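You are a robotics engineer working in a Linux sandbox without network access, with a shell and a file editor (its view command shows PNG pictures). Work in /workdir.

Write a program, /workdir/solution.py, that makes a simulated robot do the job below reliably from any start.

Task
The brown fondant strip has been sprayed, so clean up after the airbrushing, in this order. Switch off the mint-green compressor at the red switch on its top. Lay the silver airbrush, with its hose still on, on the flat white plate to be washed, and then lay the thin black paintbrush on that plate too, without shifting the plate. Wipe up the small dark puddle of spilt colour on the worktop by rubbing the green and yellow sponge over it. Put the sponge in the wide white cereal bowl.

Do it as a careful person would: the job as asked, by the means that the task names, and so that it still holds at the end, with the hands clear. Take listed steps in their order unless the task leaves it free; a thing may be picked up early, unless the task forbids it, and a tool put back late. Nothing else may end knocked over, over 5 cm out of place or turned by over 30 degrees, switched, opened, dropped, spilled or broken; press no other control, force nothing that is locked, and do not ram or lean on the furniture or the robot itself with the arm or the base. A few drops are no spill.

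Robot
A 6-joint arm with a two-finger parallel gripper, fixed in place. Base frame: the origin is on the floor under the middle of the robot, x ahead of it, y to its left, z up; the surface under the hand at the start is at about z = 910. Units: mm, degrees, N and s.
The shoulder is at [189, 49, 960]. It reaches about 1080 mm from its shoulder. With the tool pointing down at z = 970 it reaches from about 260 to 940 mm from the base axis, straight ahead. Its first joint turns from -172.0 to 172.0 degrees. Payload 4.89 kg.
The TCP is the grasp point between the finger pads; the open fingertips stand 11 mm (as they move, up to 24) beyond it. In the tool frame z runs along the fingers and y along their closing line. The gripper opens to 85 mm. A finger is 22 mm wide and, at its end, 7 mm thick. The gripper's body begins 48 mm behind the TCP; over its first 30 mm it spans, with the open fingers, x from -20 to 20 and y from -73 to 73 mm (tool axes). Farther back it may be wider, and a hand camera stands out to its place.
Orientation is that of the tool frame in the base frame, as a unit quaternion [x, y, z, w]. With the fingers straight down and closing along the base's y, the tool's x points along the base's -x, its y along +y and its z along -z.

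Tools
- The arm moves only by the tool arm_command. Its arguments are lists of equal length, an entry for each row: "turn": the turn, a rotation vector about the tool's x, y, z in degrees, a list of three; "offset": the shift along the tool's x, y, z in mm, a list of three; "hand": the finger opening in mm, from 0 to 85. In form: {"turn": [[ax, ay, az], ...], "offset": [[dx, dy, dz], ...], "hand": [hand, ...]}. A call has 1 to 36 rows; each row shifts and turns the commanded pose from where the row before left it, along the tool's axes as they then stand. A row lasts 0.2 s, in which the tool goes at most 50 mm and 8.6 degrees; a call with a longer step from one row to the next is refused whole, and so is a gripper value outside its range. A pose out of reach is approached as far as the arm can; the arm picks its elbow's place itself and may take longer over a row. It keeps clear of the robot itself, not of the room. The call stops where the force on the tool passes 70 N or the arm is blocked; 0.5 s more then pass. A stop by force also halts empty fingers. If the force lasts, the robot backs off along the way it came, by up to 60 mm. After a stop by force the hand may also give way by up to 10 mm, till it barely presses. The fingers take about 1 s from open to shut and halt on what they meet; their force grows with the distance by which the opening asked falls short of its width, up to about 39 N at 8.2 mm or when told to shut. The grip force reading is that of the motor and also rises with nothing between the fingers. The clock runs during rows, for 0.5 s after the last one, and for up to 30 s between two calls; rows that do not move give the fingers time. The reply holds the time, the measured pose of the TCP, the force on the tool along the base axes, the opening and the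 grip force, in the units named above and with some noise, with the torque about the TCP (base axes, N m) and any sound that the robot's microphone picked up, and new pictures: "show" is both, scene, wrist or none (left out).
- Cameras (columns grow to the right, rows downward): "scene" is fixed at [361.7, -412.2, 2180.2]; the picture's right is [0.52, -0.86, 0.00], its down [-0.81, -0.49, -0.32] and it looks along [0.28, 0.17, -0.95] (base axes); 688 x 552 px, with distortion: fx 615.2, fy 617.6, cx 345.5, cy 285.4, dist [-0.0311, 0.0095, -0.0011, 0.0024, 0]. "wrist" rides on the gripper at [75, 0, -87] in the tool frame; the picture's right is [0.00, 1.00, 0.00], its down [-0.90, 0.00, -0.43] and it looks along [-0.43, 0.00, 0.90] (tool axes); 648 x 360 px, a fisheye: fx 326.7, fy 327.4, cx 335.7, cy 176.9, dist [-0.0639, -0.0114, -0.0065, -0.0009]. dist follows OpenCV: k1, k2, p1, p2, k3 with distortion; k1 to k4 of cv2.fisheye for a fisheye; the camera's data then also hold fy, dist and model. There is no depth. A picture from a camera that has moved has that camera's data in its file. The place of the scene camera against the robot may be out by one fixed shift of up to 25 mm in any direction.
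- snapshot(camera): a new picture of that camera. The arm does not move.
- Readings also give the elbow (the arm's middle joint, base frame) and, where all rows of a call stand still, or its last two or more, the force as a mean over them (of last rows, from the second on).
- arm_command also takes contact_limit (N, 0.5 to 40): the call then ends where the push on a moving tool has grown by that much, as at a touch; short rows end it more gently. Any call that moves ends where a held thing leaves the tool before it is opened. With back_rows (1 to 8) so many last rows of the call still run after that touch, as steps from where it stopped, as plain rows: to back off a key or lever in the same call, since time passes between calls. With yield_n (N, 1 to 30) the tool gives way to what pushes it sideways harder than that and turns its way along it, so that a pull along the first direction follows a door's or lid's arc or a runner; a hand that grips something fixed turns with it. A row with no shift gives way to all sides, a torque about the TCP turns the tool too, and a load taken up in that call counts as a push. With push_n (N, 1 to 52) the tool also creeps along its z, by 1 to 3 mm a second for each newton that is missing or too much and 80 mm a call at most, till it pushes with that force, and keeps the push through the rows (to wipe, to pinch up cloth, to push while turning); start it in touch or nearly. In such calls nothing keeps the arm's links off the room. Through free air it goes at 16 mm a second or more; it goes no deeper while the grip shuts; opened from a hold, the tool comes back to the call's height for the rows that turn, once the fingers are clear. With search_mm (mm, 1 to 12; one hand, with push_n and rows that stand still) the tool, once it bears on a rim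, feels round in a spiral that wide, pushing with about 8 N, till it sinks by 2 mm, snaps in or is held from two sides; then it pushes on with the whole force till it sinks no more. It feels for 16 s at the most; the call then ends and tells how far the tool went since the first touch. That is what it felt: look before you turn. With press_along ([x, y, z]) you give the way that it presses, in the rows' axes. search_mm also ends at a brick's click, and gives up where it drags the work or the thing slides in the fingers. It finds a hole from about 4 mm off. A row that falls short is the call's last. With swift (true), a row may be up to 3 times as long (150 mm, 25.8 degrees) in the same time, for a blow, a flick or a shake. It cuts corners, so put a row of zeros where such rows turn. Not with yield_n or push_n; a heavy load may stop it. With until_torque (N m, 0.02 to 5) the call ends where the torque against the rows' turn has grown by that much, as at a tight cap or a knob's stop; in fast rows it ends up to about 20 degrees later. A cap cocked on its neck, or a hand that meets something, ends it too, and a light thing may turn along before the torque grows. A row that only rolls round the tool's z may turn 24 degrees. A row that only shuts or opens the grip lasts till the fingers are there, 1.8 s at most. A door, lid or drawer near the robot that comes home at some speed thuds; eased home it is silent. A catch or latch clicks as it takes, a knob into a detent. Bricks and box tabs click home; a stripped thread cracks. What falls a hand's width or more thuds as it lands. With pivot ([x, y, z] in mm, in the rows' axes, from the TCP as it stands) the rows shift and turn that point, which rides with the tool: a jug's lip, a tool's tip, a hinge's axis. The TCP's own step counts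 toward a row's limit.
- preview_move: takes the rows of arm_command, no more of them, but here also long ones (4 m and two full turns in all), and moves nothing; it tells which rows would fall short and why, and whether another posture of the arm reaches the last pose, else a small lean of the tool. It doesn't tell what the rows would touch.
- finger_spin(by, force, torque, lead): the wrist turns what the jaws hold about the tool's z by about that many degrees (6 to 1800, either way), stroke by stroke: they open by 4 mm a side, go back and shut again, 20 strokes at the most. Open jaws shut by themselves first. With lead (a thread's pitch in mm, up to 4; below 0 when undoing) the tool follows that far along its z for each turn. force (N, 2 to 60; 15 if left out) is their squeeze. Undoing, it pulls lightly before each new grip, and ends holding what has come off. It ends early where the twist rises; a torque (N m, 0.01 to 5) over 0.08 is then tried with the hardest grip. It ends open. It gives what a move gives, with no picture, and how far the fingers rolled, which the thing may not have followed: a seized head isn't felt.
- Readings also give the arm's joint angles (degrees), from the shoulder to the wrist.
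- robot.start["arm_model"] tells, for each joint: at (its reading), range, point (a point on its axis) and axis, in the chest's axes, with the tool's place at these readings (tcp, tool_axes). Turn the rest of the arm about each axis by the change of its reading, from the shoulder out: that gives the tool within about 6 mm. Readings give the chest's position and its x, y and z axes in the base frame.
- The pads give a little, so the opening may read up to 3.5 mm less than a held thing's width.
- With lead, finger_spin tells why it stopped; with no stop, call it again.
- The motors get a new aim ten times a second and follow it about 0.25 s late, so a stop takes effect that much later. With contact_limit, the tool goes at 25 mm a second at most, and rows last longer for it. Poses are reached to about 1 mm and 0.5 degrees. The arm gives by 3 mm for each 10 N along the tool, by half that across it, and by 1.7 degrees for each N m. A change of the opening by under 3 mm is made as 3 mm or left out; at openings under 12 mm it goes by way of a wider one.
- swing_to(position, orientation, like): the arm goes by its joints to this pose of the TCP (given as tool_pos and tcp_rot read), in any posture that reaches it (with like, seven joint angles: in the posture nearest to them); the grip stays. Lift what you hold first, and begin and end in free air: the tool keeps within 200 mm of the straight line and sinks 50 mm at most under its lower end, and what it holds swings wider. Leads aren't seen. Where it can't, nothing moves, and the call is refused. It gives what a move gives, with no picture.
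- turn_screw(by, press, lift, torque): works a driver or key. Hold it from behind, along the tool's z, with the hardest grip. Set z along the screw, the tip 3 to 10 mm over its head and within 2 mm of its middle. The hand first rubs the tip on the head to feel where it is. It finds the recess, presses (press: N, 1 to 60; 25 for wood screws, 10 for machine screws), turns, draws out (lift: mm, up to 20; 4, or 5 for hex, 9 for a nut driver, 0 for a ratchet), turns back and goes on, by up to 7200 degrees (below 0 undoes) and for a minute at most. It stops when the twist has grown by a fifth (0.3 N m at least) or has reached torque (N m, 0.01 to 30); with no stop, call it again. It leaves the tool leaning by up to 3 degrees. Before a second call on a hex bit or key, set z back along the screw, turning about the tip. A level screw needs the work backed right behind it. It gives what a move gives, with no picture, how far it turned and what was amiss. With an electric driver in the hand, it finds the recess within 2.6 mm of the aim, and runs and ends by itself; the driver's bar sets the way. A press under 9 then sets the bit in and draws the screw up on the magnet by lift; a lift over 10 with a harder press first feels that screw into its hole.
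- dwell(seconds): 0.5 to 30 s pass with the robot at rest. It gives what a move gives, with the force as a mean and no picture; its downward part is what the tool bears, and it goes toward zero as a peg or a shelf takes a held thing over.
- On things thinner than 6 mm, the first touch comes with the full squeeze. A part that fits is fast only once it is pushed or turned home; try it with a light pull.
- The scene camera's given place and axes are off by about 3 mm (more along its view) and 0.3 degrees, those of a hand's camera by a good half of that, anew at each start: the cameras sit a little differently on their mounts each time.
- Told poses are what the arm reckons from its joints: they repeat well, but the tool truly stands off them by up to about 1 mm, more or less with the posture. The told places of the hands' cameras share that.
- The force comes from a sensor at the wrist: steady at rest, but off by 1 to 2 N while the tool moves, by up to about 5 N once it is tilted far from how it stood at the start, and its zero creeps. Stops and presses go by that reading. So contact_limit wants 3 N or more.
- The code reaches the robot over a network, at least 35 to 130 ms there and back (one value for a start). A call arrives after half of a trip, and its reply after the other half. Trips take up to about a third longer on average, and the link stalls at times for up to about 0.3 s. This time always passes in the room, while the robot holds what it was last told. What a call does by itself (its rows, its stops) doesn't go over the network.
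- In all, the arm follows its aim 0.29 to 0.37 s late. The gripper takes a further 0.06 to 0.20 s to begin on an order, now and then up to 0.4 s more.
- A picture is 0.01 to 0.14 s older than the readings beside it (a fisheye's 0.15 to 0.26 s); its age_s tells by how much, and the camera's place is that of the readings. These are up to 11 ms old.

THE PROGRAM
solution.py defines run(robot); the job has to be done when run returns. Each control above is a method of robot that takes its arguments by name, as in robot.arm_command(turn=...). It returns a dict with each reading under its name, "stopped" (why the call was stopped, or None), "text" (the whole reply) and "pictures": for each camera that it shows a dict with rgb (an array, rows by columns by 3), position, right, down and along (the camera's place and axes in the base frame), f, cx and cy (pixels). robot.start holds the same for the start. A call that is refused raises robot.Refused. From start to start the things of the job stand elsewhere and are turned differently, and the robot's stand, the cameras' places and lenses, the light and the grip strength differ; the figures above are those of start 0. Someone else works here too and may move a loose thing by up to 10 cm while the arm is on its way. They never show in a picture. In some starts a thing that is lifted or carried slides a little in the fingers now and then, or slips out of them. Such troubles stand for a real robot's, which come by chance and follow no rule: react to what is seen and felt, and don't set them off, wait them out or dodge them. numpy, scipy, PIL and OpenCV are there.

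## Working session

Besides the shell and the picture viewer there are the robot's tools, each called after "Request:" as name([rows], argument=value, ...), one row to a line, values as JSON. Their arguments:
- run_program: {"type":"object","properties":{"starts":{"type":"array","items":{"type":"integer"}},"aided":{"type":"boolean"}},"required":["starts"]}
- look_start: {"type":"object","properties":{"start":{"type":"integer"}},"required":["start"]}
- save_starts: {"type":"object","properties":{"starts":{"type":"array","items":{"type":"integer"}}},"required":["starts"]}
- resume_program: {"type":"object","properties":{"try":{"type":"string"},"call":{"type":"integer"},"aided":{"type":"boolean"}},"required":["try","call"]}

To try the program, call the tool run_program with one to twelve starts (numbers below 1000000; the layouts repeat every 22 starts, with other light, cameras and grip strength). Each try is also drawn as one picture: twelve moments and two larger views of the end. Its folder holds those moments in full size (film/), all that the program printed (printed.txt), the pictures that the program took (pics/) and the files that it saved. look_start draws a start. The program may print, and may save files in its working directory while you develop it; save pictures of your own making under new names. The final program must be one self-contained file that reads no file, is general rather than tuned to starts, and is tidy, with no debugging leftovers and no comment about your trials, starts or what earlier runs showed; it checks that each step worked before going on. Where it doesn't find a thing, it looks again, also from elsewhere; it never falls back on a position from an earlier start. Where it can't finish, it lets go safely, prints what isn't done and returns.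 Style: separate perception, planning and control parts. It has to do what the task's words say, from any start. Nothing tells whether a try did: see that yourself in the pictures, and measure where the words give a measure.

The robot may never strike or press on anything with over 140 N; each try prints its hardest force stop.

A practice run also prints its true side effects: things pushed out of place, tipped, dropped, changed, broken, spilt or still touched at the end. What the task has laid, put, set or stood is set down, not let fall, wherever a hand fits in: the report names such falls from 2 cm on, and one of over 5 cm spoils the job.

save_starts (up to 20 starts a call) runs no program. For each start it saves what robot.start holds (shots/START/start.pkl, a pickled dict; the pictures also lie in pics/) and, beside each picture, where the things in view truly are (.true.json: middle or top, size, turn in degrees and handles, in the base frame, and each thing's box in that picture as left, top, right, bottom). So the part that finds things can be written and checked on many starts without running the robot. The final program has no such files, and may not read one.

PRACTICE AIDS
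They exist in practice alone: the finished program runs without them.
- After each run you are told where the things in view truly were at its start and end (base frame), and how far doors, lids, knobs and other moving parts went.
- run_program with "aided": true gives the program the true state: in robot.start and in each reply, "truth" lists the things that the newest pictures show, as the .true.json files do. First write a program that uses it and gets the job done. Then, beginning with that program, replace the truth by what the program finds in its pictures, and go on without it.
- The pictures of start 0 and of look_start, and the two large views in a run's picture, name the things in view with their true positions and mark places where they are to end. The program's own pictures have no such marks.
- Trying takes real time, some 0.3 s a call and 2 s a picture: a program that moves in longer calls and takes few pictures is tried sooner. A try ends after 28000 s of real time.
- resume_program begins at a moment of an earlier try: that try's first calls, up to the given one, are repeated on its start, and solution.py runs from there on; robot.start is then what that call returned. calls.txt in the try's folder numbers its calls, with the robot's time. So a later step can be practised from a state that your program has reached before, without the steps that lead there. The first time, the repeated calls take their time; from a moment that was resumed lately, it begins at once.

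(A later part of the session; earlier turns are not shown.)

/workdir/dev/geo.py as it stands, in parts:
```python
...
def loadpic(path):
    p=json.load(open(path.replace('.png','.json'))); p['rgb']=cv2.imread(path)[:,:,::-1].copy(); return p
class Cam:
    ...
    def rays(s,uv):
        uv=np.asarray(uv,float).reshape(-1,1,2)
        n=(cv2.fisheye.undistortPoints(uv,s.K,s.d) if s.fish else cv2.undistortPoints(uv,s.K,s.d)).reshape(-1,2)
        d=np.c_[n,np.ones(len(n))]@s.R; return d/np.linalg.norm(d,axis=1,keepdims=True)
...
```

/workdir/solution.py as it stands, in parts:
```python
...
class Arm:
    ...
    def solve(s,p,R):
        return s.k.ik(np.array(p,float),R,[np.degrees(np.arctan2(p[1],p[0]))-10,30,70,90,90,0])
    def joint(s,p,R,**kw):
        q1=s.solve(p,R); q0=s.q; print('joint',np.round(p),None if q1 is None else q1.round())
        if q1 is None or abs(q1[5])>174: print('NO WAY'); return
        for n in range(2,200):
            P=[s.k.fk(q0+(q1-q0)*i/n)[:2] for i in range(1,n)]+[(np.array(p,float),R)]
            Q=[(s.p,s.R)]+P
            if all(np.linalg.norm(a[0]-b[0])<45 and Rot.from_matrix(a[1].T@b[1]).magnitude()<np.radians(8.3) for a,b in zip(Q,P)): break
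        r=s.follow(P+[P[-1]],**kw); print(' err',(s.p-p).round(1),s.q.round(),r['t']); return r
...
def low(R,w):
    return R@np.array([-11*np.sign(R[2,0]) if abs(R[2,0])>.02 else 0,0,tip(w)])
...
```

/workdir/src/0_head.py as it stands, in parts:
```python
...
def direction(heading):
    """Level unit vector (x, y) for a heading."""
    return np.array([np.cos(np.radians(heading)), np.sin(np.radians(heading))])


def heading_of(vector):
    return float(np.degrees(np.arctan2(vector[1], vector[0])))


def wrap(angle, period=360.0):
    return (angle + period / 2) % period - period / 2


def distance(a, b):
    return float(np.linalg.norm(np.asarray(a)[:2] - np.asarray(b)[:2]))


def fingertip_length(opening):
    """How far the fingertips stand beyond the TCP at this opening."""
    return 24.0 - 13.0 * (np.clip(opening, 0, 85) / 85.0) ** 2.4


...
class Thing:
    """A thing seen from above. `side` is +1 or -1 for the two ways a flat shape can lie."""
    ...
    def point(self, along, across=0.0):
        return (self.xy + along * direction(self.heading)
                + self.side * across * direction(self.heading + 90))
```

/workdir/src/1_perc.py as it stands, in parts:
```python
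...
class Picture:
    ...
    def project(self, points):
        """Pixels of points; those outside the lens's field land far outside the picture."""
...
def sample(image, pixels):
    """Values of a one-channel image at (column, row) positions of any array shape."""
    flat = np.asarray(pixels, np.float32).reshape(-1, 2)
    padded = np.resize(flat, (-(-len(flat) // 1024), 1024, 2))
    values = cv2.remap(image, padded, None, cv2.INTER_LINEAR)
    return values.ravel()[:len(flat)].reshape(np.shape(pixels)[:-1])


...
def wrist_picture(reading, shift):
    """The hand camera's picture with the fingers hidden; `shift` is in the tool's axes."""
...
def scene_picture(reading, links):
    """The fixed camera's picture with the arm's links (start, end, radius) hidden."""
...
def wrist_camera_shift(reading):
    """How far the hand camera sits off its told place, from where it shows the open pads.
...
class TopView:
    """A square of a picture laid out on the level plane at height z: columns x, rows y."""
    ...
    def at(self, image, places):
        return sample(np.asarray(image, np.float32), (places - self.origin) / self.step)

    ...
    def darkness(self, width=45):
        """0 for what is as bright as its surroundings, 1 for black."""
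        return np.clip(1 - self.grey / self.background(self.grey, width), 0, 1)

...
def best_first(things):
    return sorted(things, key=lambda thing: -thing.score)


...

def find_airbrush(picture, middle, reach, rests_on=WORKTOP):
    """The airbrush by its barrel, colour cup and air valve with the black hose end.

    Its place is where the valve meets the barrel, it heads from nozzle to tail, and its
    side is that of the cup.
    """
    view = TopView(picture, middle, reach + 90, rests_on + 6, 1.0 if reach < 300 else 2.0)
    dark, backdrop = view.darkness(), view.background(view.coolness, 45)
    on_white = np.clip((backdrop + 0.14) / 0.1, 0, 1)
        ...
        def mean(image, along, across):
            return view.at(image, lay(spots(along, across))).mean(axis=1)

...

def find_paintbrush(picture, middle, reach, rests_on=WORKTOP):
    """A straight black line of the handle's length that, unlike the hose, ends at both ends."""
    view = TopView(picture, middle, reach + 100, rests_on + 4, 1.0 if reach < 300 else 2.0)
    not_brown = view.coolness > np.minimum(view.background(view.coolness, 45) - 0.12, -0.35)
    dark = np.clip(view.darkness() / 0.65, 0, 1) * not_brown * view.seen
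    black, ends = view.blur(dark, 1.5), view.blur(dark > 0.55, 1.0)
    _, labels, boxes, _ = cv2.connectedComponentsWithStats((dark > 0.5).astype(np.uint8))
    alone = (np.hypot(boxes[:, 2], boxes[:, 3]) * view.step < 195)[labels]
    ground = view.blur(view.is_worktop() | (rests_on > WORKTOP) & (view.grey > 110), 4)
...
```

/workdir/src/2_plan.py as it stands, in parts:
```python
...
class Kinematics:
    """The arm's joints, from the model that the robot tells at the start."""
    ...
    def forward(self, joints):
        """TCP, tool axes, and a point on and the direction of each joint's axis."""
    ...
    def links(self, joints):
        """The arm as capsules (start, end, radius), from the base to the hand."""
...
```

```bash
cd /workdir/dev; cat > c4.py <<'E'
from geo import *
def tri(obs):
    A=np.zeros((3,3));b=np.zeros(3)
    for f,uv in obs:
        c=Cam(loadpic(f)); d=c.rays([uv])[0]; M=np.eye(3)-np.outer(d,d); A+=M;b+=M@c.o
    return np.linalg.solve(A,b)
P='/workdir/runs/003_start0/pics/'
print(tri([(P+'001_wrist.png',(241,20)),(P+'002_wrist.png',(238,86)),(P+'003_wrist.png',(456,187))])-[1051,-56,910])
E
python3 c4.py; cd ../src; cat >> 1_perc.py <<'E'


def lamp_glow(picture, switch):
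    """How many times brighter than the mint case the pilot lamp's place is; None if unseen."""
    face = np.array([np.r_[switch.point(LAMP[0], LAMP[1] + across), WORKTOP + LAMP[2] + up]
                     for across in np.arange(-12, 12.5) for up in np.arange(-12, 12.5)])
    pixels = picture.project(face)
    if sample(picture.clear.astype(np.float32), pixels).mean() < 230:
        return None
    green = sample(picture.rgb[..., 1].astype(np.float32), pixels)
    return float(np.percentile(green, 99) / np.median(green))
E
cat >> 2_plan.py <<'E'

    def reaches(self, pose):
        """Whether the arm takes this pose with its elbow up and room to spare in each joint."""
        joints = np.array([heading_of(pose.position) - 10, 30, 70, 100, 90, 0.0])
        joints[5] = wrap(joints[0] - pose.heading)
        for _ in range(40):
            tcp, tool, points, axes = self.forward(joints)
            error = np.r_[pose.position - tcp, 300 * Rotation.from_matrix(pose.axes @ tool.T).as_rotvec()]
            if np.abs(error).max() < 0.2:
                joints[5] = wrap(joints[5])
                return bool(np.all(joints > self.ranges[:, 0] + 13) and np.all(joints < self.ranges[:, 1] - 20))
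            jacobian = np.r_[np.cross(axes, tcp - points).T, 300 * axes.T]
            step = np.degrees(np.linalg.solve(jacobian.T @ jacobian + 25 * np.eye(6), jacobian.T @ error))
            joints += step * min(1.0, 20 / np.abs(step).max())
            joints[2] = max(joints[2], 1.0)
        return False


@dataclass(frozen=True)
class Pose:
    """A TCP pose. The fingers close level, across `heading`, and lean towards it by `lean`.

    The hand camera then looks along the heading.
    """
    position: np.ndarray
    heading: float
    lean: float = 0.0

    @property
    def axes(self):
        return Rotation.from_euler("ZY", (self.heading, 180 - self.lean), degrees=True).as_matrix()

    def moved(self, ahead=0.0, left=0.0, up=0.0):
        shift = ahead * direction(self.heading) + left * direction(self.heading + 90)
        return replace(self, position=self.position + np.r_[shift, up])

    def at_height(self, z):
        return self.moved(up=z - self.position[2])


def fingertip_pose(xy, z, heading, lean, opening, bite=0.0):
    """The pose that has the fingers' lowest edge at height z.

    Over xy lies the middle of the pads' level cut `bite` above that edge.
    """
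    sin, cos = np.sin(np.radians(lean)), np.cos(np.radians(lean))
    length = fingertip_length(opening)
    cut = (min(bite * cos / max(sin, 1e-6), FINGER_WIDTH * cos) - bite * sin / cos) / 2
    ahead = length * sin - FINGER_WIDTH / 2 * cos + cut
    return Pose(np.r_[xy - ahead * direction(heading), z + length * cos + FINGER_WIDTH / 2 * sin], heading, lean)


def path(start, end, stride):
    """Poses along the straight way, eased at both ends; the wrist never turns past its back."""
    bearings = heading_of(start.position), heading_of(end.position)
    turn = (wrap(end.heading - bearings[1]) - wrap(start.heading - bearings[0]) + wrap(bearings[1] - bearings[0]))
    shift, tilt = end.position - start.position, end.lean - start.lean
    count = int(np.ceil(max(np.linalg.norm(shift) / stride, np.hypot(turn, tilt) / min(8.0, 3 + stride / 8), 1)))
    steps = np.ones(count) if count < 4 else np.r_[0.3, 0.7, np.ones(count - 2), 0.7, 0.3]
    return [Pose(start.position + shift * part, start.heading + turn * part, start.lean + tilt * part)
            for part in np.cumsum(steps) / steps.sum()]


def rubbing_path(middle, puddle, turns=4):
    """Loops that take the held sponge over all of the puddle's outline."""
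    offsets = puddle.outline - middle.position[:2]
    spans = [np.abs(offsets @ direction(middle.heading + quarter)).max() for quarter in (0, 90)]
    along, across = (np.clip(span - size / 2 + 22, 18, 50) for span, size in zip(spans, SPONGE_SIZE))
    angles = np.linspace(0, 2 * np.pi * turns, 9 * turns + 1)[1:]
    growth = np.minimum(1, np.minimum(angles, angles[-1] - angles) / 2)
    return [middle.moved(along * size * np.cos(angle), across * size * np.sin(angle))
            for angle, size in zip(angles, growth)]


class Setback(Exception):
    """Something did not go as planned; the step may be tried again."""


class Planner:
    """Chooses hand poses that the arm can take."""

    def __init__(self, kinematics):
        self.kinematics = kinematics

    def first_in_reach(self, options, purpose):
        """The first option, a tuple of poses, that is wholly in reach."""
        for poses in options:
            if all(self.kinematics.reaches(pose) for pose in poses):
                return poses
        raise Setback(f"no way to {purpose} is in reach")

    def look(self, xy, z, span, heading=None):
        """A pose from which the camera sees a place from `span` away, as steeply as it can."""
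        def options():
            headings = [heading_of(xy)] if heading is None else [heading, heading_of(xy)]
            for way in headings:
                for lean, rise in [(lean, 11) for lean in range(0, 41, 4)] + [(40, 5), (40, 0)]:
                    pose = Pose(np.zeros(3), way, lean)
                    slant = np.radians(CAMERA_TILT + lean - rise)
                    eye = np.r_[xy - span * np.sin(slant) * direction(way), z + span * np.cos(slant)]
                    yield (replace(pose, position=eye - pose.axes @ CAMERA_PLACE),)
        return self.first_in_reach(options(), "look there")[0]

    def lookouts(self, bearing):
        """High poses near the robot that uncover the worktop to both cameras by turns."""
        poses = [Pose(np.r_[radius * direction(bearing + swing), WORKTOP + height], bearing + swing, lean)
                 for swing, radius, height, lean in
                 ((15, 430, 340, 0), (-42, 430, 340, 0), (-35, 680, 270, 15), (0, 680, 290, 15), (-12, 380, 340, -12))]
        return [pose for pose in poses if self.kinematics.reaches(pose)]

    def press(self, switch, along):
        """The pose that has the shut fingers' lower edge on the rocker, `along` from its middle."""
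        def options():
            for lean in range(16, 50, 2):
                pose = fingertip_pose(switch.point(along), ROCKER_TOP, switch.heading, lean, 0)
                yield pose, pose.moved(up=20)
        return self.first_in_reach(options(), "press the switch")[0]

    def airbrush_spot(self, plate, hose_anchor, side):
        """Where the airbrush is to lie: a little off the middle, its valve towards the anchor."""
        heading = heading_of(hose_anchor - plate.xy) + side * 90
        return Thing(Thing(plate.xy, heading, side=side).point(-AIRBRUSH_MIDDLE, -22), heading, side=side)

    def move_airbrush(self, airbrush, rests_on, plate, hose_anchor):
        """Poses that take the airbrush by its handle and lay it level on the plate."""
        def options():
            spot = self.airbrush_spot(plate, hose_anchor, airbrush.side)
            for turn in (0, -20, 20, -45, 45):
                goal = self.airbrush_spot(plate, plate.xy + direction(spot.heading + turn - spot.side * 90), spot.side)
                for back in (0, 180):
                    for lean in range(20, 50, 2):
                        take = fingertip_pose(airbrush.point(AIRBRUSH_GRIP), rests_on, airbrush.heading + back,
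                                              lean, SLIM_OPENING, 4)
                        lay = fingertip_pose(goal.point(AIRBRUSH_GRIP), PLATE_FLOOR, goal.heading + back, lean, 10, 4)
                        yield take, lay, lay.moved(up=CARRY_HEIGHT)
        return self.first_in_reach(options(), "move the airbrush")[:2]

    def move_paintbrush(self, brush, along, rests_on, spot):
        """Poses that take the paintbrush `along` from its middle and lay it level at the spot."""
        def nearest_first(thing):
            return sorted((0, 180), key=lambda back: abs(wrap(thing.heading + back - heading_of(thing.xy) + 10)))

        def options():
            for lean in range(0, 41, 5):
                for back in nearest_first(brush):
                    take = fingertip_pose(brush.point(along), rests_on, brush.heading + back, lean, SLIM_OPENING, 4)
                    goal = Thing(spot.xy, spot.heading + nearest_first(spot)[0])
                    lay = fingertip_pose(goal.point(-along if back else along), PLATE_FLOOR, goal.heading, lean, 8, 4)
                    yield take, take.moved(-30, up=90), lay, lay.moved(10, up=CARRY_HEIGHT)
        take, _, lay, _ = self.first_in_reach(options(), "move the paintbrush")
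        return take, lay

    def take_sponge(self, sponge, rests_on):
        """The pose that has the fingers either side of the sponge, clear of its underside."""
        headings = sorted((sponge.heading, sponge.heading + 180),
                          key=lambda heading: abs(wrap(heading - heading_of(sponge.xy) + 15)))
        options = ((fingertip_pose(sponge.xy, rests_on + SPONGE_CLEARANCE, heading, 0, SPONGE_SQUEEZE, 4),)
                   for heading in headings)
        return self.first_in_reach(options, "take the sponge")[0]

    def upright_over(self, xy, z, heading):
        """An upright pose over a place, turned as little from `heading` as the arm allows."""
        options = ((Pose(np.r_[xy, z], heading + turn), Pose(np.r_[xy, z + 60], heading + turn))
                   for turn in (0, 30, -30, 60, -60, 90, -90))
        return self.first_in_reach(options, "get over that place")[0]


def paintbrush_spot(plate, airbrush):
    """Where the paintbrush is to lie: alongside the airbrush, just clear of its cup."""
    frame = Thing(plate.xy, airbrush.heading, side=airbrush.side)
    barrel = (airbrush.xy - plate.xy) @ (frame.point(0, 1) - plate.xy)
    return Thing(frame.point(0, np.clip(barrel + 47, 0, 50)), airbrush.heading)


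def lies_on_plate(thing, ends, plate, margin):
    return all(distance(thing.point(end), plate.xy) < PLATE_RADIUS + margin for end in ends)
E
cat > 3_ctrl.py <<'E'


# ======================================================================================
# Control
# ======================================================================================

class Arm:
    """Moves the hand and keeps the robot's newest reading."""

    FAST, CARRY, SLOW, CREEP = 42.0, 22.0, 10.0, 2.0  # mm a row
    MOST_ROWS = 36

    def __init__(self, robot):
        self.robot = robot
        self.reading = robot.start
        self.opening = float(np.clip(self.reading["opening"], 0, 85))
        self.held_width = None
        self.heard_click = False

    @property
    def pose(self):
        axes = Rotation.from_quat(self.reading["tcp_rot"]).as_matrix()
        heading = heading_of(axes[:, 1]) - 90
        lean = np.degrees(np.arctan2(axes[:2, 2] @ direction(heading), -axes[2, 2]))
        return Pose(np.array(self.reading["tool_pos"], float), heading, float(lean))

    def follow(self, poses, rest=0, show=None, **options):
        """Run through poses, a row each, then rest. Tells whether it got through unstopped."""
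        position = np.array(self.reading["tool_pos"], float)
        axes = Rotation.from_quat(self.reading["tcp_rot"]).as_matrix()
        rows = []
        for pose in poses:
            rows.append((Rotation.from_matrix(axes.T @ pose.axes).as_rotvec(degrees=True).tolist(),
                         (axes.T @ (pose.position - position)).tolist()))
            position, axes = pose.position, pose.axes
        rows += [([0.0] * 3, [0.0] * 3)] * rest
        while rows:
            (turns, offsets), rows = zip(*rows[:self.MOST_ROWS]), rows[self.MOST_ROWS:]
            if show and not rows:
                options["show"] = show
            self.reading = self.robot.arm_command(turn=list(turns), offset=list(offsets),
                                                  hand=[self.opening] * len(turns), **options)
            self.heard_click |= "click" in self.reading["text"]
            self.check_hold()
            if self.reading["stopped"]:
                return False
        return True

    def check_hold(self):
        if self.held_width is None:
            return
        if "left the tool" in (self.reading["stopped"] or "") or self.reading["opening"] < self.held_width - 4:
            self.held_width = None
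            raise Setback("it slipped out of the fingers")

    def move(self, *goals, stride=FAST, show=None):
        """Go through free air by way of the goals, and settle at the last."""
        corners = (self.pose,) + goals
        poses = [pose for start, end in zip(corners, goals) for pose in path(start, end, stride)]
        if not self.follow(poses, rest=3 if show else 1, show=show):
            raise Setback("the arm was stopped on its way")
        if np.linalg.norm(self.pose.position - goals[-1].position) > 12:
            raise Setback("the arm fell short of its goal")

    def rise_to(self, z, stride=CARRY):
        """Draw back and up, if the hand is lower than z."""
        pose = self.pose
        if pose.position[2] < z - 2:
            back = 0.5 * np.tan(np.radians(max(pose.lean, 0))) * (z - pose.position[2])
            self.follow(path(pose, pose.at_height(z).moved(-back), stride))

    def touch_down(self, goal, overshoot=8.0, force=4.5):
        """Sink to where something bears on the hand; gives that height over the goal's.

        The force reading is noisy on the move, so a touch above the goal must be felt twice.
        """
        last = None
        for _ in range(8):
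            if self.follow(path(self.pose, goal.moved(up=-overshoot), self.CREEP), contact_limit=force):
                self.follow([Pose(goal.position + (0, 0, overshoot + self.pose.position[2] - goal.position[2] - overshoot),
                                  goal.heading, goal.lean)], rest=1)
                return None
            height = self.pose.position[2] - goal.position[2]
            if height < 1.0 or last is not None and abs(last - height) < 1.2:
                return height
            last = height
        return last

    def set_fingers(self, opening, show=None):
        self.held_width = None
        self.opening = float(opening)
        self.follow([], rest=2, show=show)

    def grip(self, opening, least, most):
        """Shut the fingers on a thing that should read between `least` and `most` wide."""
        self.set_fingers(opening)
        width = self.reading["opening"]
        if not least <= width <= most:
            raise Setback(f"the fingers closed to {width:.1f} mm")
        self.held_width = width

    def let_go(self):
        """Set down what is held where it is, free the fingers and draw back."""
        if self.held_width is not None:
            pose = self.pose
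            floor = fingertip_pose(pose.position[:2], WORKTOP, pose.heading, pose.lean, self.held_width)
            try:
                self.touch_down(pose.at_height(floor.position[2]))
            except Setback:
                pass
        self.set_fingers(min(85.0, self.reading["opening"] + 16))
        self.rise_to(max(self.pose.position[2] + 30, WORKTOP + 110))
E
cat > 4_job.py <<'E'


# ======================================================================================
# The job
# ======================================================================================

@dataclass(frozen=True)
class Kind:
    """How to find one of the things."""
    name: str
    find: object
    height: float      # of what the camera is aimed at
    span: float        # from the camera to it in a close look
    sure: float        # score above which a find is not in doubt
    farthest: float    # from the robot


SWITCH = Kind("switch", find_switch, ROCKER_TOP, 225, 0.4, 1200)
PLATE = Kind("plate", find_plate, PLATE_RIM, 270, 0.6, 1050)
AIRBRUSH = Kind("airbrush", find_airbrush, WORKTOP + 6, 260, 0.6, 1200)
PAINTBRUSH = Kind("paintbrush", find_paintbrush, WORKTOP + 4, 260, 0.82, 1080)
PUDDLE = Kind("puddle", find_puddle, WORKTOP, 260, 0.8, 950)
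SPONGE = Kind("sponge", find_sponge, WORKTOP + 30, 240, 0.6, 950)
BOWL = Kind("bowl", find_bowl, BOWL_RIM, 250, 0.6, 950)


class Job:
    TRIES = 6

    def __init__(self, robot):
        self.arm = Arm(robot)
        self.kinematics = Kinematics(robot.start)
        self.planner = Planner(self.kinematics)
        self.camera_shift = np.zeros(3)
        self.shifts = []
        self.bearing = heading_of(self.arm.pose.position)
        self.known = {}
        self.hose_anchor = None
        self.wiped = False

    # ---- looking ---------------------------------------------------------------------

    def wrist(self):
        """The hand camera's newest picture; open, empty fingers also help to calibrate it."""
        reading = self.arm.reading
        if len(self.shifts) < 5 and reading["opening"] > 80:
            shift = wrist_camera_shift(reading)
            if shift is not None:
                self.shifts.append(shift)
                self.camera_shift = np.median(self.shifts, axis=0)
        return wrist_picture(reading, self.camera_shift, holds_sponge=(self.arm.held_width or 0) > 30)

    def scene(self):
        reading = self.arm.reading
        return scene_picture(reading, self.kinematics.links(self.kinematics.joints(reading)))

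    def find(self, kind, picture, near=None, reach=170.0, **options):
        """Finds of a kind in a picture, the best first: near a place, or anywhere in range."""
        if near is None:
            near, reach = np.array([500.0, 0.0]), 800.0
        return [thing for thing in kind.find(picture, near, reach, **options)
                if 250 < np.linalg.norm(thing.xy) < kind.farthest and distance(thing.xy, near) < 1.3 * reach]

    def take_stock(self):
        """Note where things seem to be from the start's pictures."""
        self.wrist()
        scene = self.scene()
        for kind in (SWITCH, PLATE, AIRBRUSH, PAINTBRUSH, PUDDLE, SPONGE, BOWL):
            found = self.find(kind, scene)
            if found and found[0].score > kind.sure:
                self.known[kind] = found[0]
        if SWITCH in self.known:
            self.bearing = heading_of(self.known[SWITCH].xy)

    def travel(self, goal, show="wrist"):
        """Go to a pose, over everything low. Long ways lead by the robot's side of the worktop."""
        arm = self.arm
        arm.rise_to(min(goal.position[2], WORKTOP + 140))
        start, vias = arm.pose, []
        if distance(start.position, goal.position) > 350:
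            middle = (start.position + goal.position) / 2
            radius = np.clip(np.linalg.norm(middle[:2]), 400, 700)
            height = max(middle[2], WORKTOP + 260)
            vias = [Pose(np.r_[radius * direction(heading_of(middle)), height], heading_of(middle),
                         (start.lean + goal.lean) / 2)]
        if arm.held_width is None:
            arm.opening = 85.0
        arm.move(*vias, goal, show=show)

    def inspect(self, kind, guess, **options):
        """Look closely at where a thing is thought to be; gives what is seen there, or None."""
        for _ in range(3):
            heading = guess.heading if kind is SWITCH else None
            self.travel(self.planner.look(guess.xy, kind.height, kind.span, heading))
            found = self.find(kind, self.wrist(), guess.xy, **options)
            if not found:
                return None
            seen = max(found, key=lambda thing: thing.score - distance(thing.xy, guess.xy) / 1000)
            if distance(seen.xy, guess.xy) < 45:
                break
            guess = seen
        return seen

    def locate(self, kind):
        """Find a thing for certain: where it was last, else from lookouts round the worktop."""
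        def guesses():
            if kind in self.known:
                yield self.known[kind]
            doubtful = []
            for lookout in self.planner.lookouts(self.bearing):
                self.travel(lookout, show="both")
                found = best_first(self.find(kind, self.scene()) + self.find(kind, self.wrist()))
                doubtful += [thing for thing in found if thing.score <= kind.sure]
                yield from (thing for thing in found if thing.score > kind.sure)
            yield from best_first(doubtful)[:4]

        visited, best = [], None
        for guess in guesses():
            if all(distance(guess.xy, place) > 40 for place in visited):
                visited.append(guess.xy)
                seen = self.inspect(kind, guess)
                if seen and (best is None or seen.score > best.score):
                    best = seen
                if seen and seen.score > kind.sure:
                    break
        if best is None:
            raise Setback(f"the {kind.name} is not to be seen")
        self.known[kind] = best
        return best

    def support(self, xy):
        """Height of what a thing at this place lies on."""
        plate = self.known.get(PLATE)
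        return PLATE_FLOOR if plate and distance(xy, plate.xy) < PLATE_RADIUS else WORKTOP

    # ---- handling --------------------------------------------------------------------

    def close_in(self, kind, thing, plan, back, up):
        """Hover by the grasp until a fresh look agrees with the plan; gives the last plan."""
        for _ in range(4):
            self.arm.opening = 85.0
            self.arm.move(plan(thing)[0].moved(-back, up=up), show="wrist")
            found = self.find(kind, self.wrist(), thing.xy, 120, rests_on=self.support(thing.xy))
            if not found:
                raise Setback(f"the {kind.name} is no longer there")
            seen = max(found, key=lambda other: other.score - distance(other.xy, thing.xy) / 500)
            agrees = distance(seen.xy, thing.xy) < 15 and abs(wrap(seen.heading - thing.heading, 180)) < 10
            thing = self.known[kind] = seen
            if agrees:
                return plan(thing)
        raise Setback(f"the {kind.name} does not stay in one place")

    def pinch(self, take, least, most):
        """Feel for the surface with the fingers astride a slim thing, and grip it."""
        arm = self.arm
        arm.opening = SLIM_OPENING
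        arm.move(take.moved(-8 * np.sin(np.radians(take.lean)), up=35), take.moved(up=16), stride=arm.SLOW)
        height = arm.touch_down(take)
        if height is not None and height > 5.5 and self.support(take.position) == WORKTOP:
            raise Setback("the fingers came down on something")
        arm.move(arm.pose.moved(up=1.0))
        arm.grip(0, least, most)

    def hover_over(self, kind, goal, up):
        """Carry the held thing to `up` over a goal on the plate or bowl, which may have been moved.

        Gives the goal, shifted along with it.
        """
        for _ in range(4):
            self.arm.move(goal.moved(up=up), stride=self.arm.CARRY, show="wrist")
            believed = self.known[kind].xy
            found = self.find(kind, self.wrist(), believed, 140)
            for back, left in ((70, 0), (0, 130), (0, -130)):
                if not found:
                    self.arm.move(goal.moved(-back, left, up + 45), stride=self.arm.CARRY, show="both")
                    found = self.find(kind, self.wrist(), believed) or self.find(kind, self.scene(), believed)
            if not found:
                raise Setback(f"the {kind.name} is no longer there")
            shift = found[0].xy - believed
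            if np.linalg.norm(shift) < 9 and distance(self.arm.pose.position, goal.position) < 9:
                break
            self.known[kind] = found[0]
            goal = replace(goal, position=goal.position + np.r_[shift, 0])
        return goal

    def carry(self, kind, action):
        """Run an action with a thing in hand; if it is lost, it is sought under the hand."""
        try:
            return action()
        finally:
            self.known[kind] = replace(self.known[kind], xy=self.arm.pose.position[:2])

    def lay_on_plate(self, lay):
        arm = self.arm
        lay = self.hover_over(PLATE, lay, CARRY_HEIGHT - (PLATE_FLOOR - WORKTOP))
        arm.move(lay.moved(up=20), stride=arm.SLOW)
        arm.touch_down(lay)
        arm.set_fingers(SLIM_OPENING - 4)
        arm.move(arm.pose.moved(up=20), stride=arm.SLOW / 2)

    def seen_on_plate(self, kind, ends, margin):
        """Look at the plate; gives the thing if it lies on it between these two ends."""
        plate = self.locate(PLATE)
        found = self.find(kind, self.wrist(), plate.xy, 110, rests_on=PLATE_FLOOR)
        found = [thing for thing in found if lies_on_plate(thing, ends, plate, margin)]
        if found:
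            self.known[kind] = found[0]
        return bool(found)

    # ---- the steps; each tells whether its end is seen to hold -------------------------

    def switch_off(self):
        arm, switch = self.arm, self.locate(SWITCH)
        self.bearing = heading_of(switch.xy)
        lookout = arm.pose
        for along in (-7.5, -10.0, -5.0):
            press = self.planner.press(switch, along)
            arm.opening, arm.heard_click = 0.0, False
            arm.move(press.moved(-15, up=45), press.moved(up=14), stride=arm.SLOW)
            arm.set_fingers(0)
            for force in (4.5, 6.0, 10.0, 14.0):
                if not arm.heard_click:
                    arm.follow(path(arm.pose, press.moved(up=-7), arm.CREEP), contact_limit=force)
            arm.move(press.moved(-15, up=45), stride=arm.SLOW)
            self.travel(lookout)
            glow = lamp_glow(self.wrist(), switch)
            if arm.heard_click if glow is None else glow < 1.3:
                return True
            switch = self.locate(SWITCH)
        return False

    def lay_airbrush(self):
        if self.hose_anchor is not None and self.seen_on_plate(AIRBRUSH, AIRBRUSH_ENDS, -3):
            return True
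        plate = self.known[PLATE] if self.hose_anchor is not None else self.locate(PLATE)
        airbrush = self.locate(AIRBRUSH)
        anchor = airbrush.point(0, -110) if self.hose_anchor is None else self.hose_anchor
        take, lay = self.close_in(
            AIRBRUSH, airbrush,
            lambda seen: self.planner.move_airbrush(seen, self.support(seen.xy), plate, anchor), 55, 80)
        self.hose_anchor = anchor
        self.pinch(take, 7.0, 14.0)
        side = self.known[AIRBRUSH].side

        def bring():
            pose = self.arm.pose
            self.arm.move(pose.moved(-8, -3 * side, 10), pose.moved(-35, -6 * side, CARRY_HEIGHT), stride=Arm.SLOW)
            self.lay_on_plate(lay)
        self.carry(AIRBRUSH, bring)
        return self.seen_on_plate(AIRBRUSH, AIRBRUSH_ENDS, -3)

    def lay_paintbrush(self):
        if PAINTBRUSH in self.known and distance(self.known[PAINTBRUSH].xy, self.known[PLATE].xy) < 150:
            if self.seen_on_plate(PAINTBRUSH, PAINTBRUSH_ENDS, 5):
                return True
        brush = self.locate(PAINTBRUSH)
        along = free_grip(self.wrist(), brush, self.support(brush.xy))
        spot = paintbrush_spot(self.known[PLATE], self.known[AIRBRUSH])
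        reference = brush.heading

        def plan(seen):
            aligned = replace(seen, heading=reference + wrap(seen.heading - reference, 180))
            return self.planner.move_paintbrush(aligned, along, self.support(seen.xy), spot)
        take, lay = self.close_in(PAINTBRUSH, brush, plan, 30, 90)
        self.pinch(take, 4.0, 11.0)

        def bring():
            self.arm.move(self.arm.pose.moved(up=CARRY_HEIGHT), stride=Arm.SLOW)
            self.lay_on_plate(lay)
        self.carry(PAINTBRUSH, bring)
        return self.seen_on_plate(PAINTBRUSH, PAINTBRUSH_ENDS, 5)

    def take_sponge(self):
        arm = self.arm
        take, = self.close_in(SPONGE, self.locate(SPONGE),
                              lambda seen: (self.planner.take_sponge(seen, WORKTOP),), 10, 100)
        arm.opening = 80.0
        arm.move(take.moved(up=34), stride=arm.CARRY)
        if not arm.follow(path(arm.pose, take, 4.0), contact_limit=8):
            raise Setback("the fingers came down on something")
        arm.grip(SPONGE_SQUEEZE, SPONGE_SQUEEZE + 0.7, SPONGE_SIZE[1] + 5)
        return take.position[2]

    def wipe(self):
        arm, puddle = self.arm, self.locate(PUDDLE)
        if BOWL not in self.known:
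            self.locate(BOWL)
        level = self.take_sponge()

        def rub():
            stain = puddle
            for _ in range(4):
                down = self.planner.upright_over(stain.xy, level, arm.pose.heading)
                arm.move(arm.pose.at_height(level + CARRY_HEIGHT), down.moved(up=CARRY_HEIGHT),
                         down.moved(up=10), stride=arm.CARRY)
                arm.touch_down(down, force=3.5)
                arm.follow(rubbing_path(down.at_height(arm.pose.position[2]), stain), push_n=7)
                side = np.sign((self.known[BOWL].xy - stain.xy) @ direction(down.heading + 90))
                arm.move(down.moved(up=70), down.moved(0, 150 * side, 80), stride=arm.CARRY, show="wrist")
                left = self.find(PUDDLE, self.wrist(), puddle.xy, 70, least_area=120)
                if not left:
                    return True
                stain = left[0]
            return False
        return self.carry(SPONGE, rub)

    def stow_sponge(self):
        arm = self.arm
        if arm.held_width is None:
            self.locate(BOWL)
            self.take_sponge()
        level = fingertip_pose(np.zeros(2), WORKTOP + SPONGE_CLEARANCE, 0, 0, SPONGE_SQUEEZE).position[2]

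        def bring():
            over = BOWL_RIM - WORKTOP + 14
            goal = self.planner.upright_over(self.known[BOWL].xy, level, arm.pose.heading)
            arm.rise_to(level + over)
            goal = self.hover_over(BOWL, goal, over)
            arm.move(goal.moved(up=45), stride=arm.SLOW)
            arm.touch_down(goal.moved(up=20), overshoot=14, force=3.5)
            arm.set_fingers(SPONGE_SIZE[1] + 10)
            arm.rise_to(BOWL_RIM + 50, stride=arm.SLOW)
        self.carry(SPONGE, bring)
        bowl = self.locate(BOWL)
        found = self.find(SPONGE, self.wrist(), bowl.xy, 60, rests_on=WORKTOP + 24)
        return any(distance(sponge.xy, bowl.xy) < 35 for sponge in found)

    def complete(self, step):
        for _ in range(self.TRIES):
            try:
                if step():
                    return True
            except Setback as setback:
                print(f"{step.__name__}: {setback}")
            self.arm.let_go()
        return False

    def run(self):
        steps = [("switch the compressor off", self.switch_off),
                 ("lay the airbrush on the plate", self.lay_airbrush),
                 ("lay the paintbrush on the plate", self.lay_paintbrush),
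                 ("wipe up the puddle", self.wipe),
                 ("put the sponge in the bowl", self.stow_sponge)]
        self.take_stock()
        while steps and self.complete(steps[0][1]):
            steps.pop(0)
        self.travel(self.planner.lookouts(self.bearing)[0], show="both")
        print("Not done: " + "; ".join(name for name, _ in steps) if steps else "All done.")


def run(robot):
    Job(robot).run()
E
cat >> 1_perc.py <<'E'


def free_grip(picture, brush, rests_on):
    """The place along the paintbrush, nearest its middle, where no hose lies beside it."""
    view = TopView(picture, brush.xy, 120, rests_on + 4, 1.0)
    black = view.darkness() > 0.5

    def cost(along):
        beside = [brush.point(along + a, b) for a in range(-16, 17, 2) for b in range(-24, 25, 2) if abs(b) > 8]
        return view.at(black, np.array(beside)).mean() + abs(along) / 1500
    return min(range(-36, 37, 6), key=cost)
E
cat > ../dev/tail.py <<'E'


# ---- development logging (not part of the final program) ----
import pickle as _pk
_log=open('log.txt','w'); _n=[0]
_NAMES={'switch':'compressor switch','plate':'side plate','airbrush':'airbrush','paintbrush':'fine paintbrush','sponge':'sponge','bowl':'small bowl'}
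_T={}
def _say(*a): print(*a,file=_log,flush=True)
def _note(r):
    for t in r.get('truth') or []:
        if t['name'] in _NAMES.values():
            c=np.array(t.get('centre',t.get('top'))); o=_T.get(t['name'])
            if o is not None and np.linalg.norm(c-np.array(o.get('centre',o.get('top'))))>2.5: _say('   TRUTH',r['t'],t['name'],c,t.get('yaw'),t.get('tilt'),'tcp',r['tool_pos'])
            _T[t['name']]=t
_find=Job.find
def _f(self,kind,picture,near=None,reach=170.,**o):
    r=_find(self,kind,picture,near,reach,**o); _n[0]+=1; e=''; t=_T.get(_NAMES.get(kind.name)); _note(self.arm.reading); t=_T.get(_NAMES.get(kind.name))
    if r and t:
        c=np.array(t.get('centre',t.get('top')))[:2]; h=r[0].heading; dh=0
        if kind is AIRBRUSH: c=Thing(c,t['yaw']+12).point(-14,5.5); dh=wrap(h-t['yaw']-14.6,180)
        if kind is PAINTBRUSH: dh=wrap(h-t['yaw'],180)
        d=r[0].xy-c; e=f'err {d@direction(h):.1f} {d@direction(h+90):.1f} {dh:.1f}'
    _say(f'{self.arm.reading["t"]} #{_n[0]} find',kind.name,'W' if picture.fisheye else 'S',o or '',[(x.xy.round().astype(int).tolist(),round(x.heading),round(float(x.score),2)) for x in r[:3]],e)
    _pk.dump(dict(kind=kind.name,picture=picture.__dict__,near=near,reach=reach,o=o,truth=dict(_T),t=self.arm.reading['t'],res=[x.__dict__ for x in r]),open(f'f{_n[0]:03d}.pkl','wb'))
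    return r
Job.find=_f
_follow=Arm.follow
def _fo(self,poses,rest=0,show=None,**o):
    try: return _follow(self,poses,rest,show,**o)
    finally:
        r=self.reading; _note(r); x=[l[:90] for l in r['text'].split('\n') if l.startswith(('heard','out of','stopped'))]
        if o or x or not poses: _say(r['t'],'cmd',o or '',r['tool_pos'],'lean',round(self.pose.lean),'F',r['ft_force'],'open',r['opening'],r['gripper_force'],[l[:50] for l in x] or '')
Arm.follow=_fo
_td=Arm.touch_down
def _t(self,*a,**k):
    r=_td(self,*a,**k); _say('   touch',None if r is None else round(r,1)); return r
Arm.touch_down=_t
_lg=lamp_glow
def lamp_glow(*a):
    r=_lg(*a); _say('   glow',r); return r
_print=print
def print(*a,**k):
    _print(*a,**k)
    if 'file' not in k: _print('PRINT',*a,file=_log,flush=True)
E
cat > ../dev/make.sh <<'E'
#!/bin/sh
cd /workdir; cat src/[0-4]_*.py > solution.py; [ "$1" = final ] || cat dev/tail.py >> solution.py; python3 -m py_compile solution.py && wc -l solution.py
E
chmod +x ../dev/make.sh
```

```text
[-43.01576948 -58.64970864  57.32705667]
```

```bash
cd /workdir; wc -l src/*; cat dev/make.sh; cat src/0_head.py
```

```text
   64 src/0_head.py
  437 src/1_perc.py
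  219 src/2_plan.py
  112 src/3_ctrl.py
  352 src/4_job.py
 1184 total
#!/bin/sh
cd /workdir; cat src/[0-4]_*.py > solution.py; [ "$1" = final ] || cat dev/tail.py >> solution.py; python3 -m py_compile solution.py && wc -l solution.py
"""Clean up after airbrushing.

Switches the compressor off, lays the airbrush and the paintbrush on the plate,
wipes the puddle with the sponge and puts the sponge in the bowl.

Parts: geometry, perception (pictures -> places), planning (places -> hand poses),
control (hand poses -> robot calls) and the job that ties them together.
Units are mm, degrees, N and s; places are in the base frame.
"""
from dataclasses import dataclass, replace

import cv2
import numpy as np
from scipy.spatial.transform import Rotation

# Heights and sizes of the things of the job.
WORKTOP = 910.0
WORK_RANGE = 1260.0
ROCKER_TOP = WORKTOP + 88
ROCKER_TO_DIAL = np.array([5.0, -67.0])
PLATE_RADIUS, PLATE_FLOOR, PLATE_RIM = 99.0, WORKTOP + 9, WORKTOP + 20
BOWL_RADIUS, BOWL_RIM = 74.5, WORKTOP + 68
SPONGE_SIZE = (90.0, 60.0, 32.0)


# ======================================================================================
# Geometry
# ======================================================================================

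def direction(heading):
    """Level unit vector (x, y) for a heading."""
    return np.array([np.cos(np.radians(heading)), np.sin(np.radians(heading))])


def heading_of(vector):
    return float(np.degrees(np.arctan2(vector[1], vector[0])))


def wrap(angle, period=360.0):
    return (angle + period / 2) % period - period / 2


def distance(a, b):
    return float(np.linalg.norm(np.asarray(a)[:2] - np.asarray(b)[:2]))


def fingertip_length(opening):
    """How far the fingertips stand beyond the TCP at this opening."""
    return 24.0 - 13.0 * (np.clip(opening, 0, 85) / 85.0) ** 2.4


@dataclass
class Thing:
    """A thing seen from above. `side` is +1 or -1 for the two ways a flat shape can lie."""
    xy: np.ndarray
    heading: float = 0.0
    score: float = 1.0
    side: int = 1
    outline: np.ndarray = None

    def point(self, along, across=0.0):
        return (self.xy + along * direction(self.heading)
                + self.side * across * direction(self.heading + 90))
```

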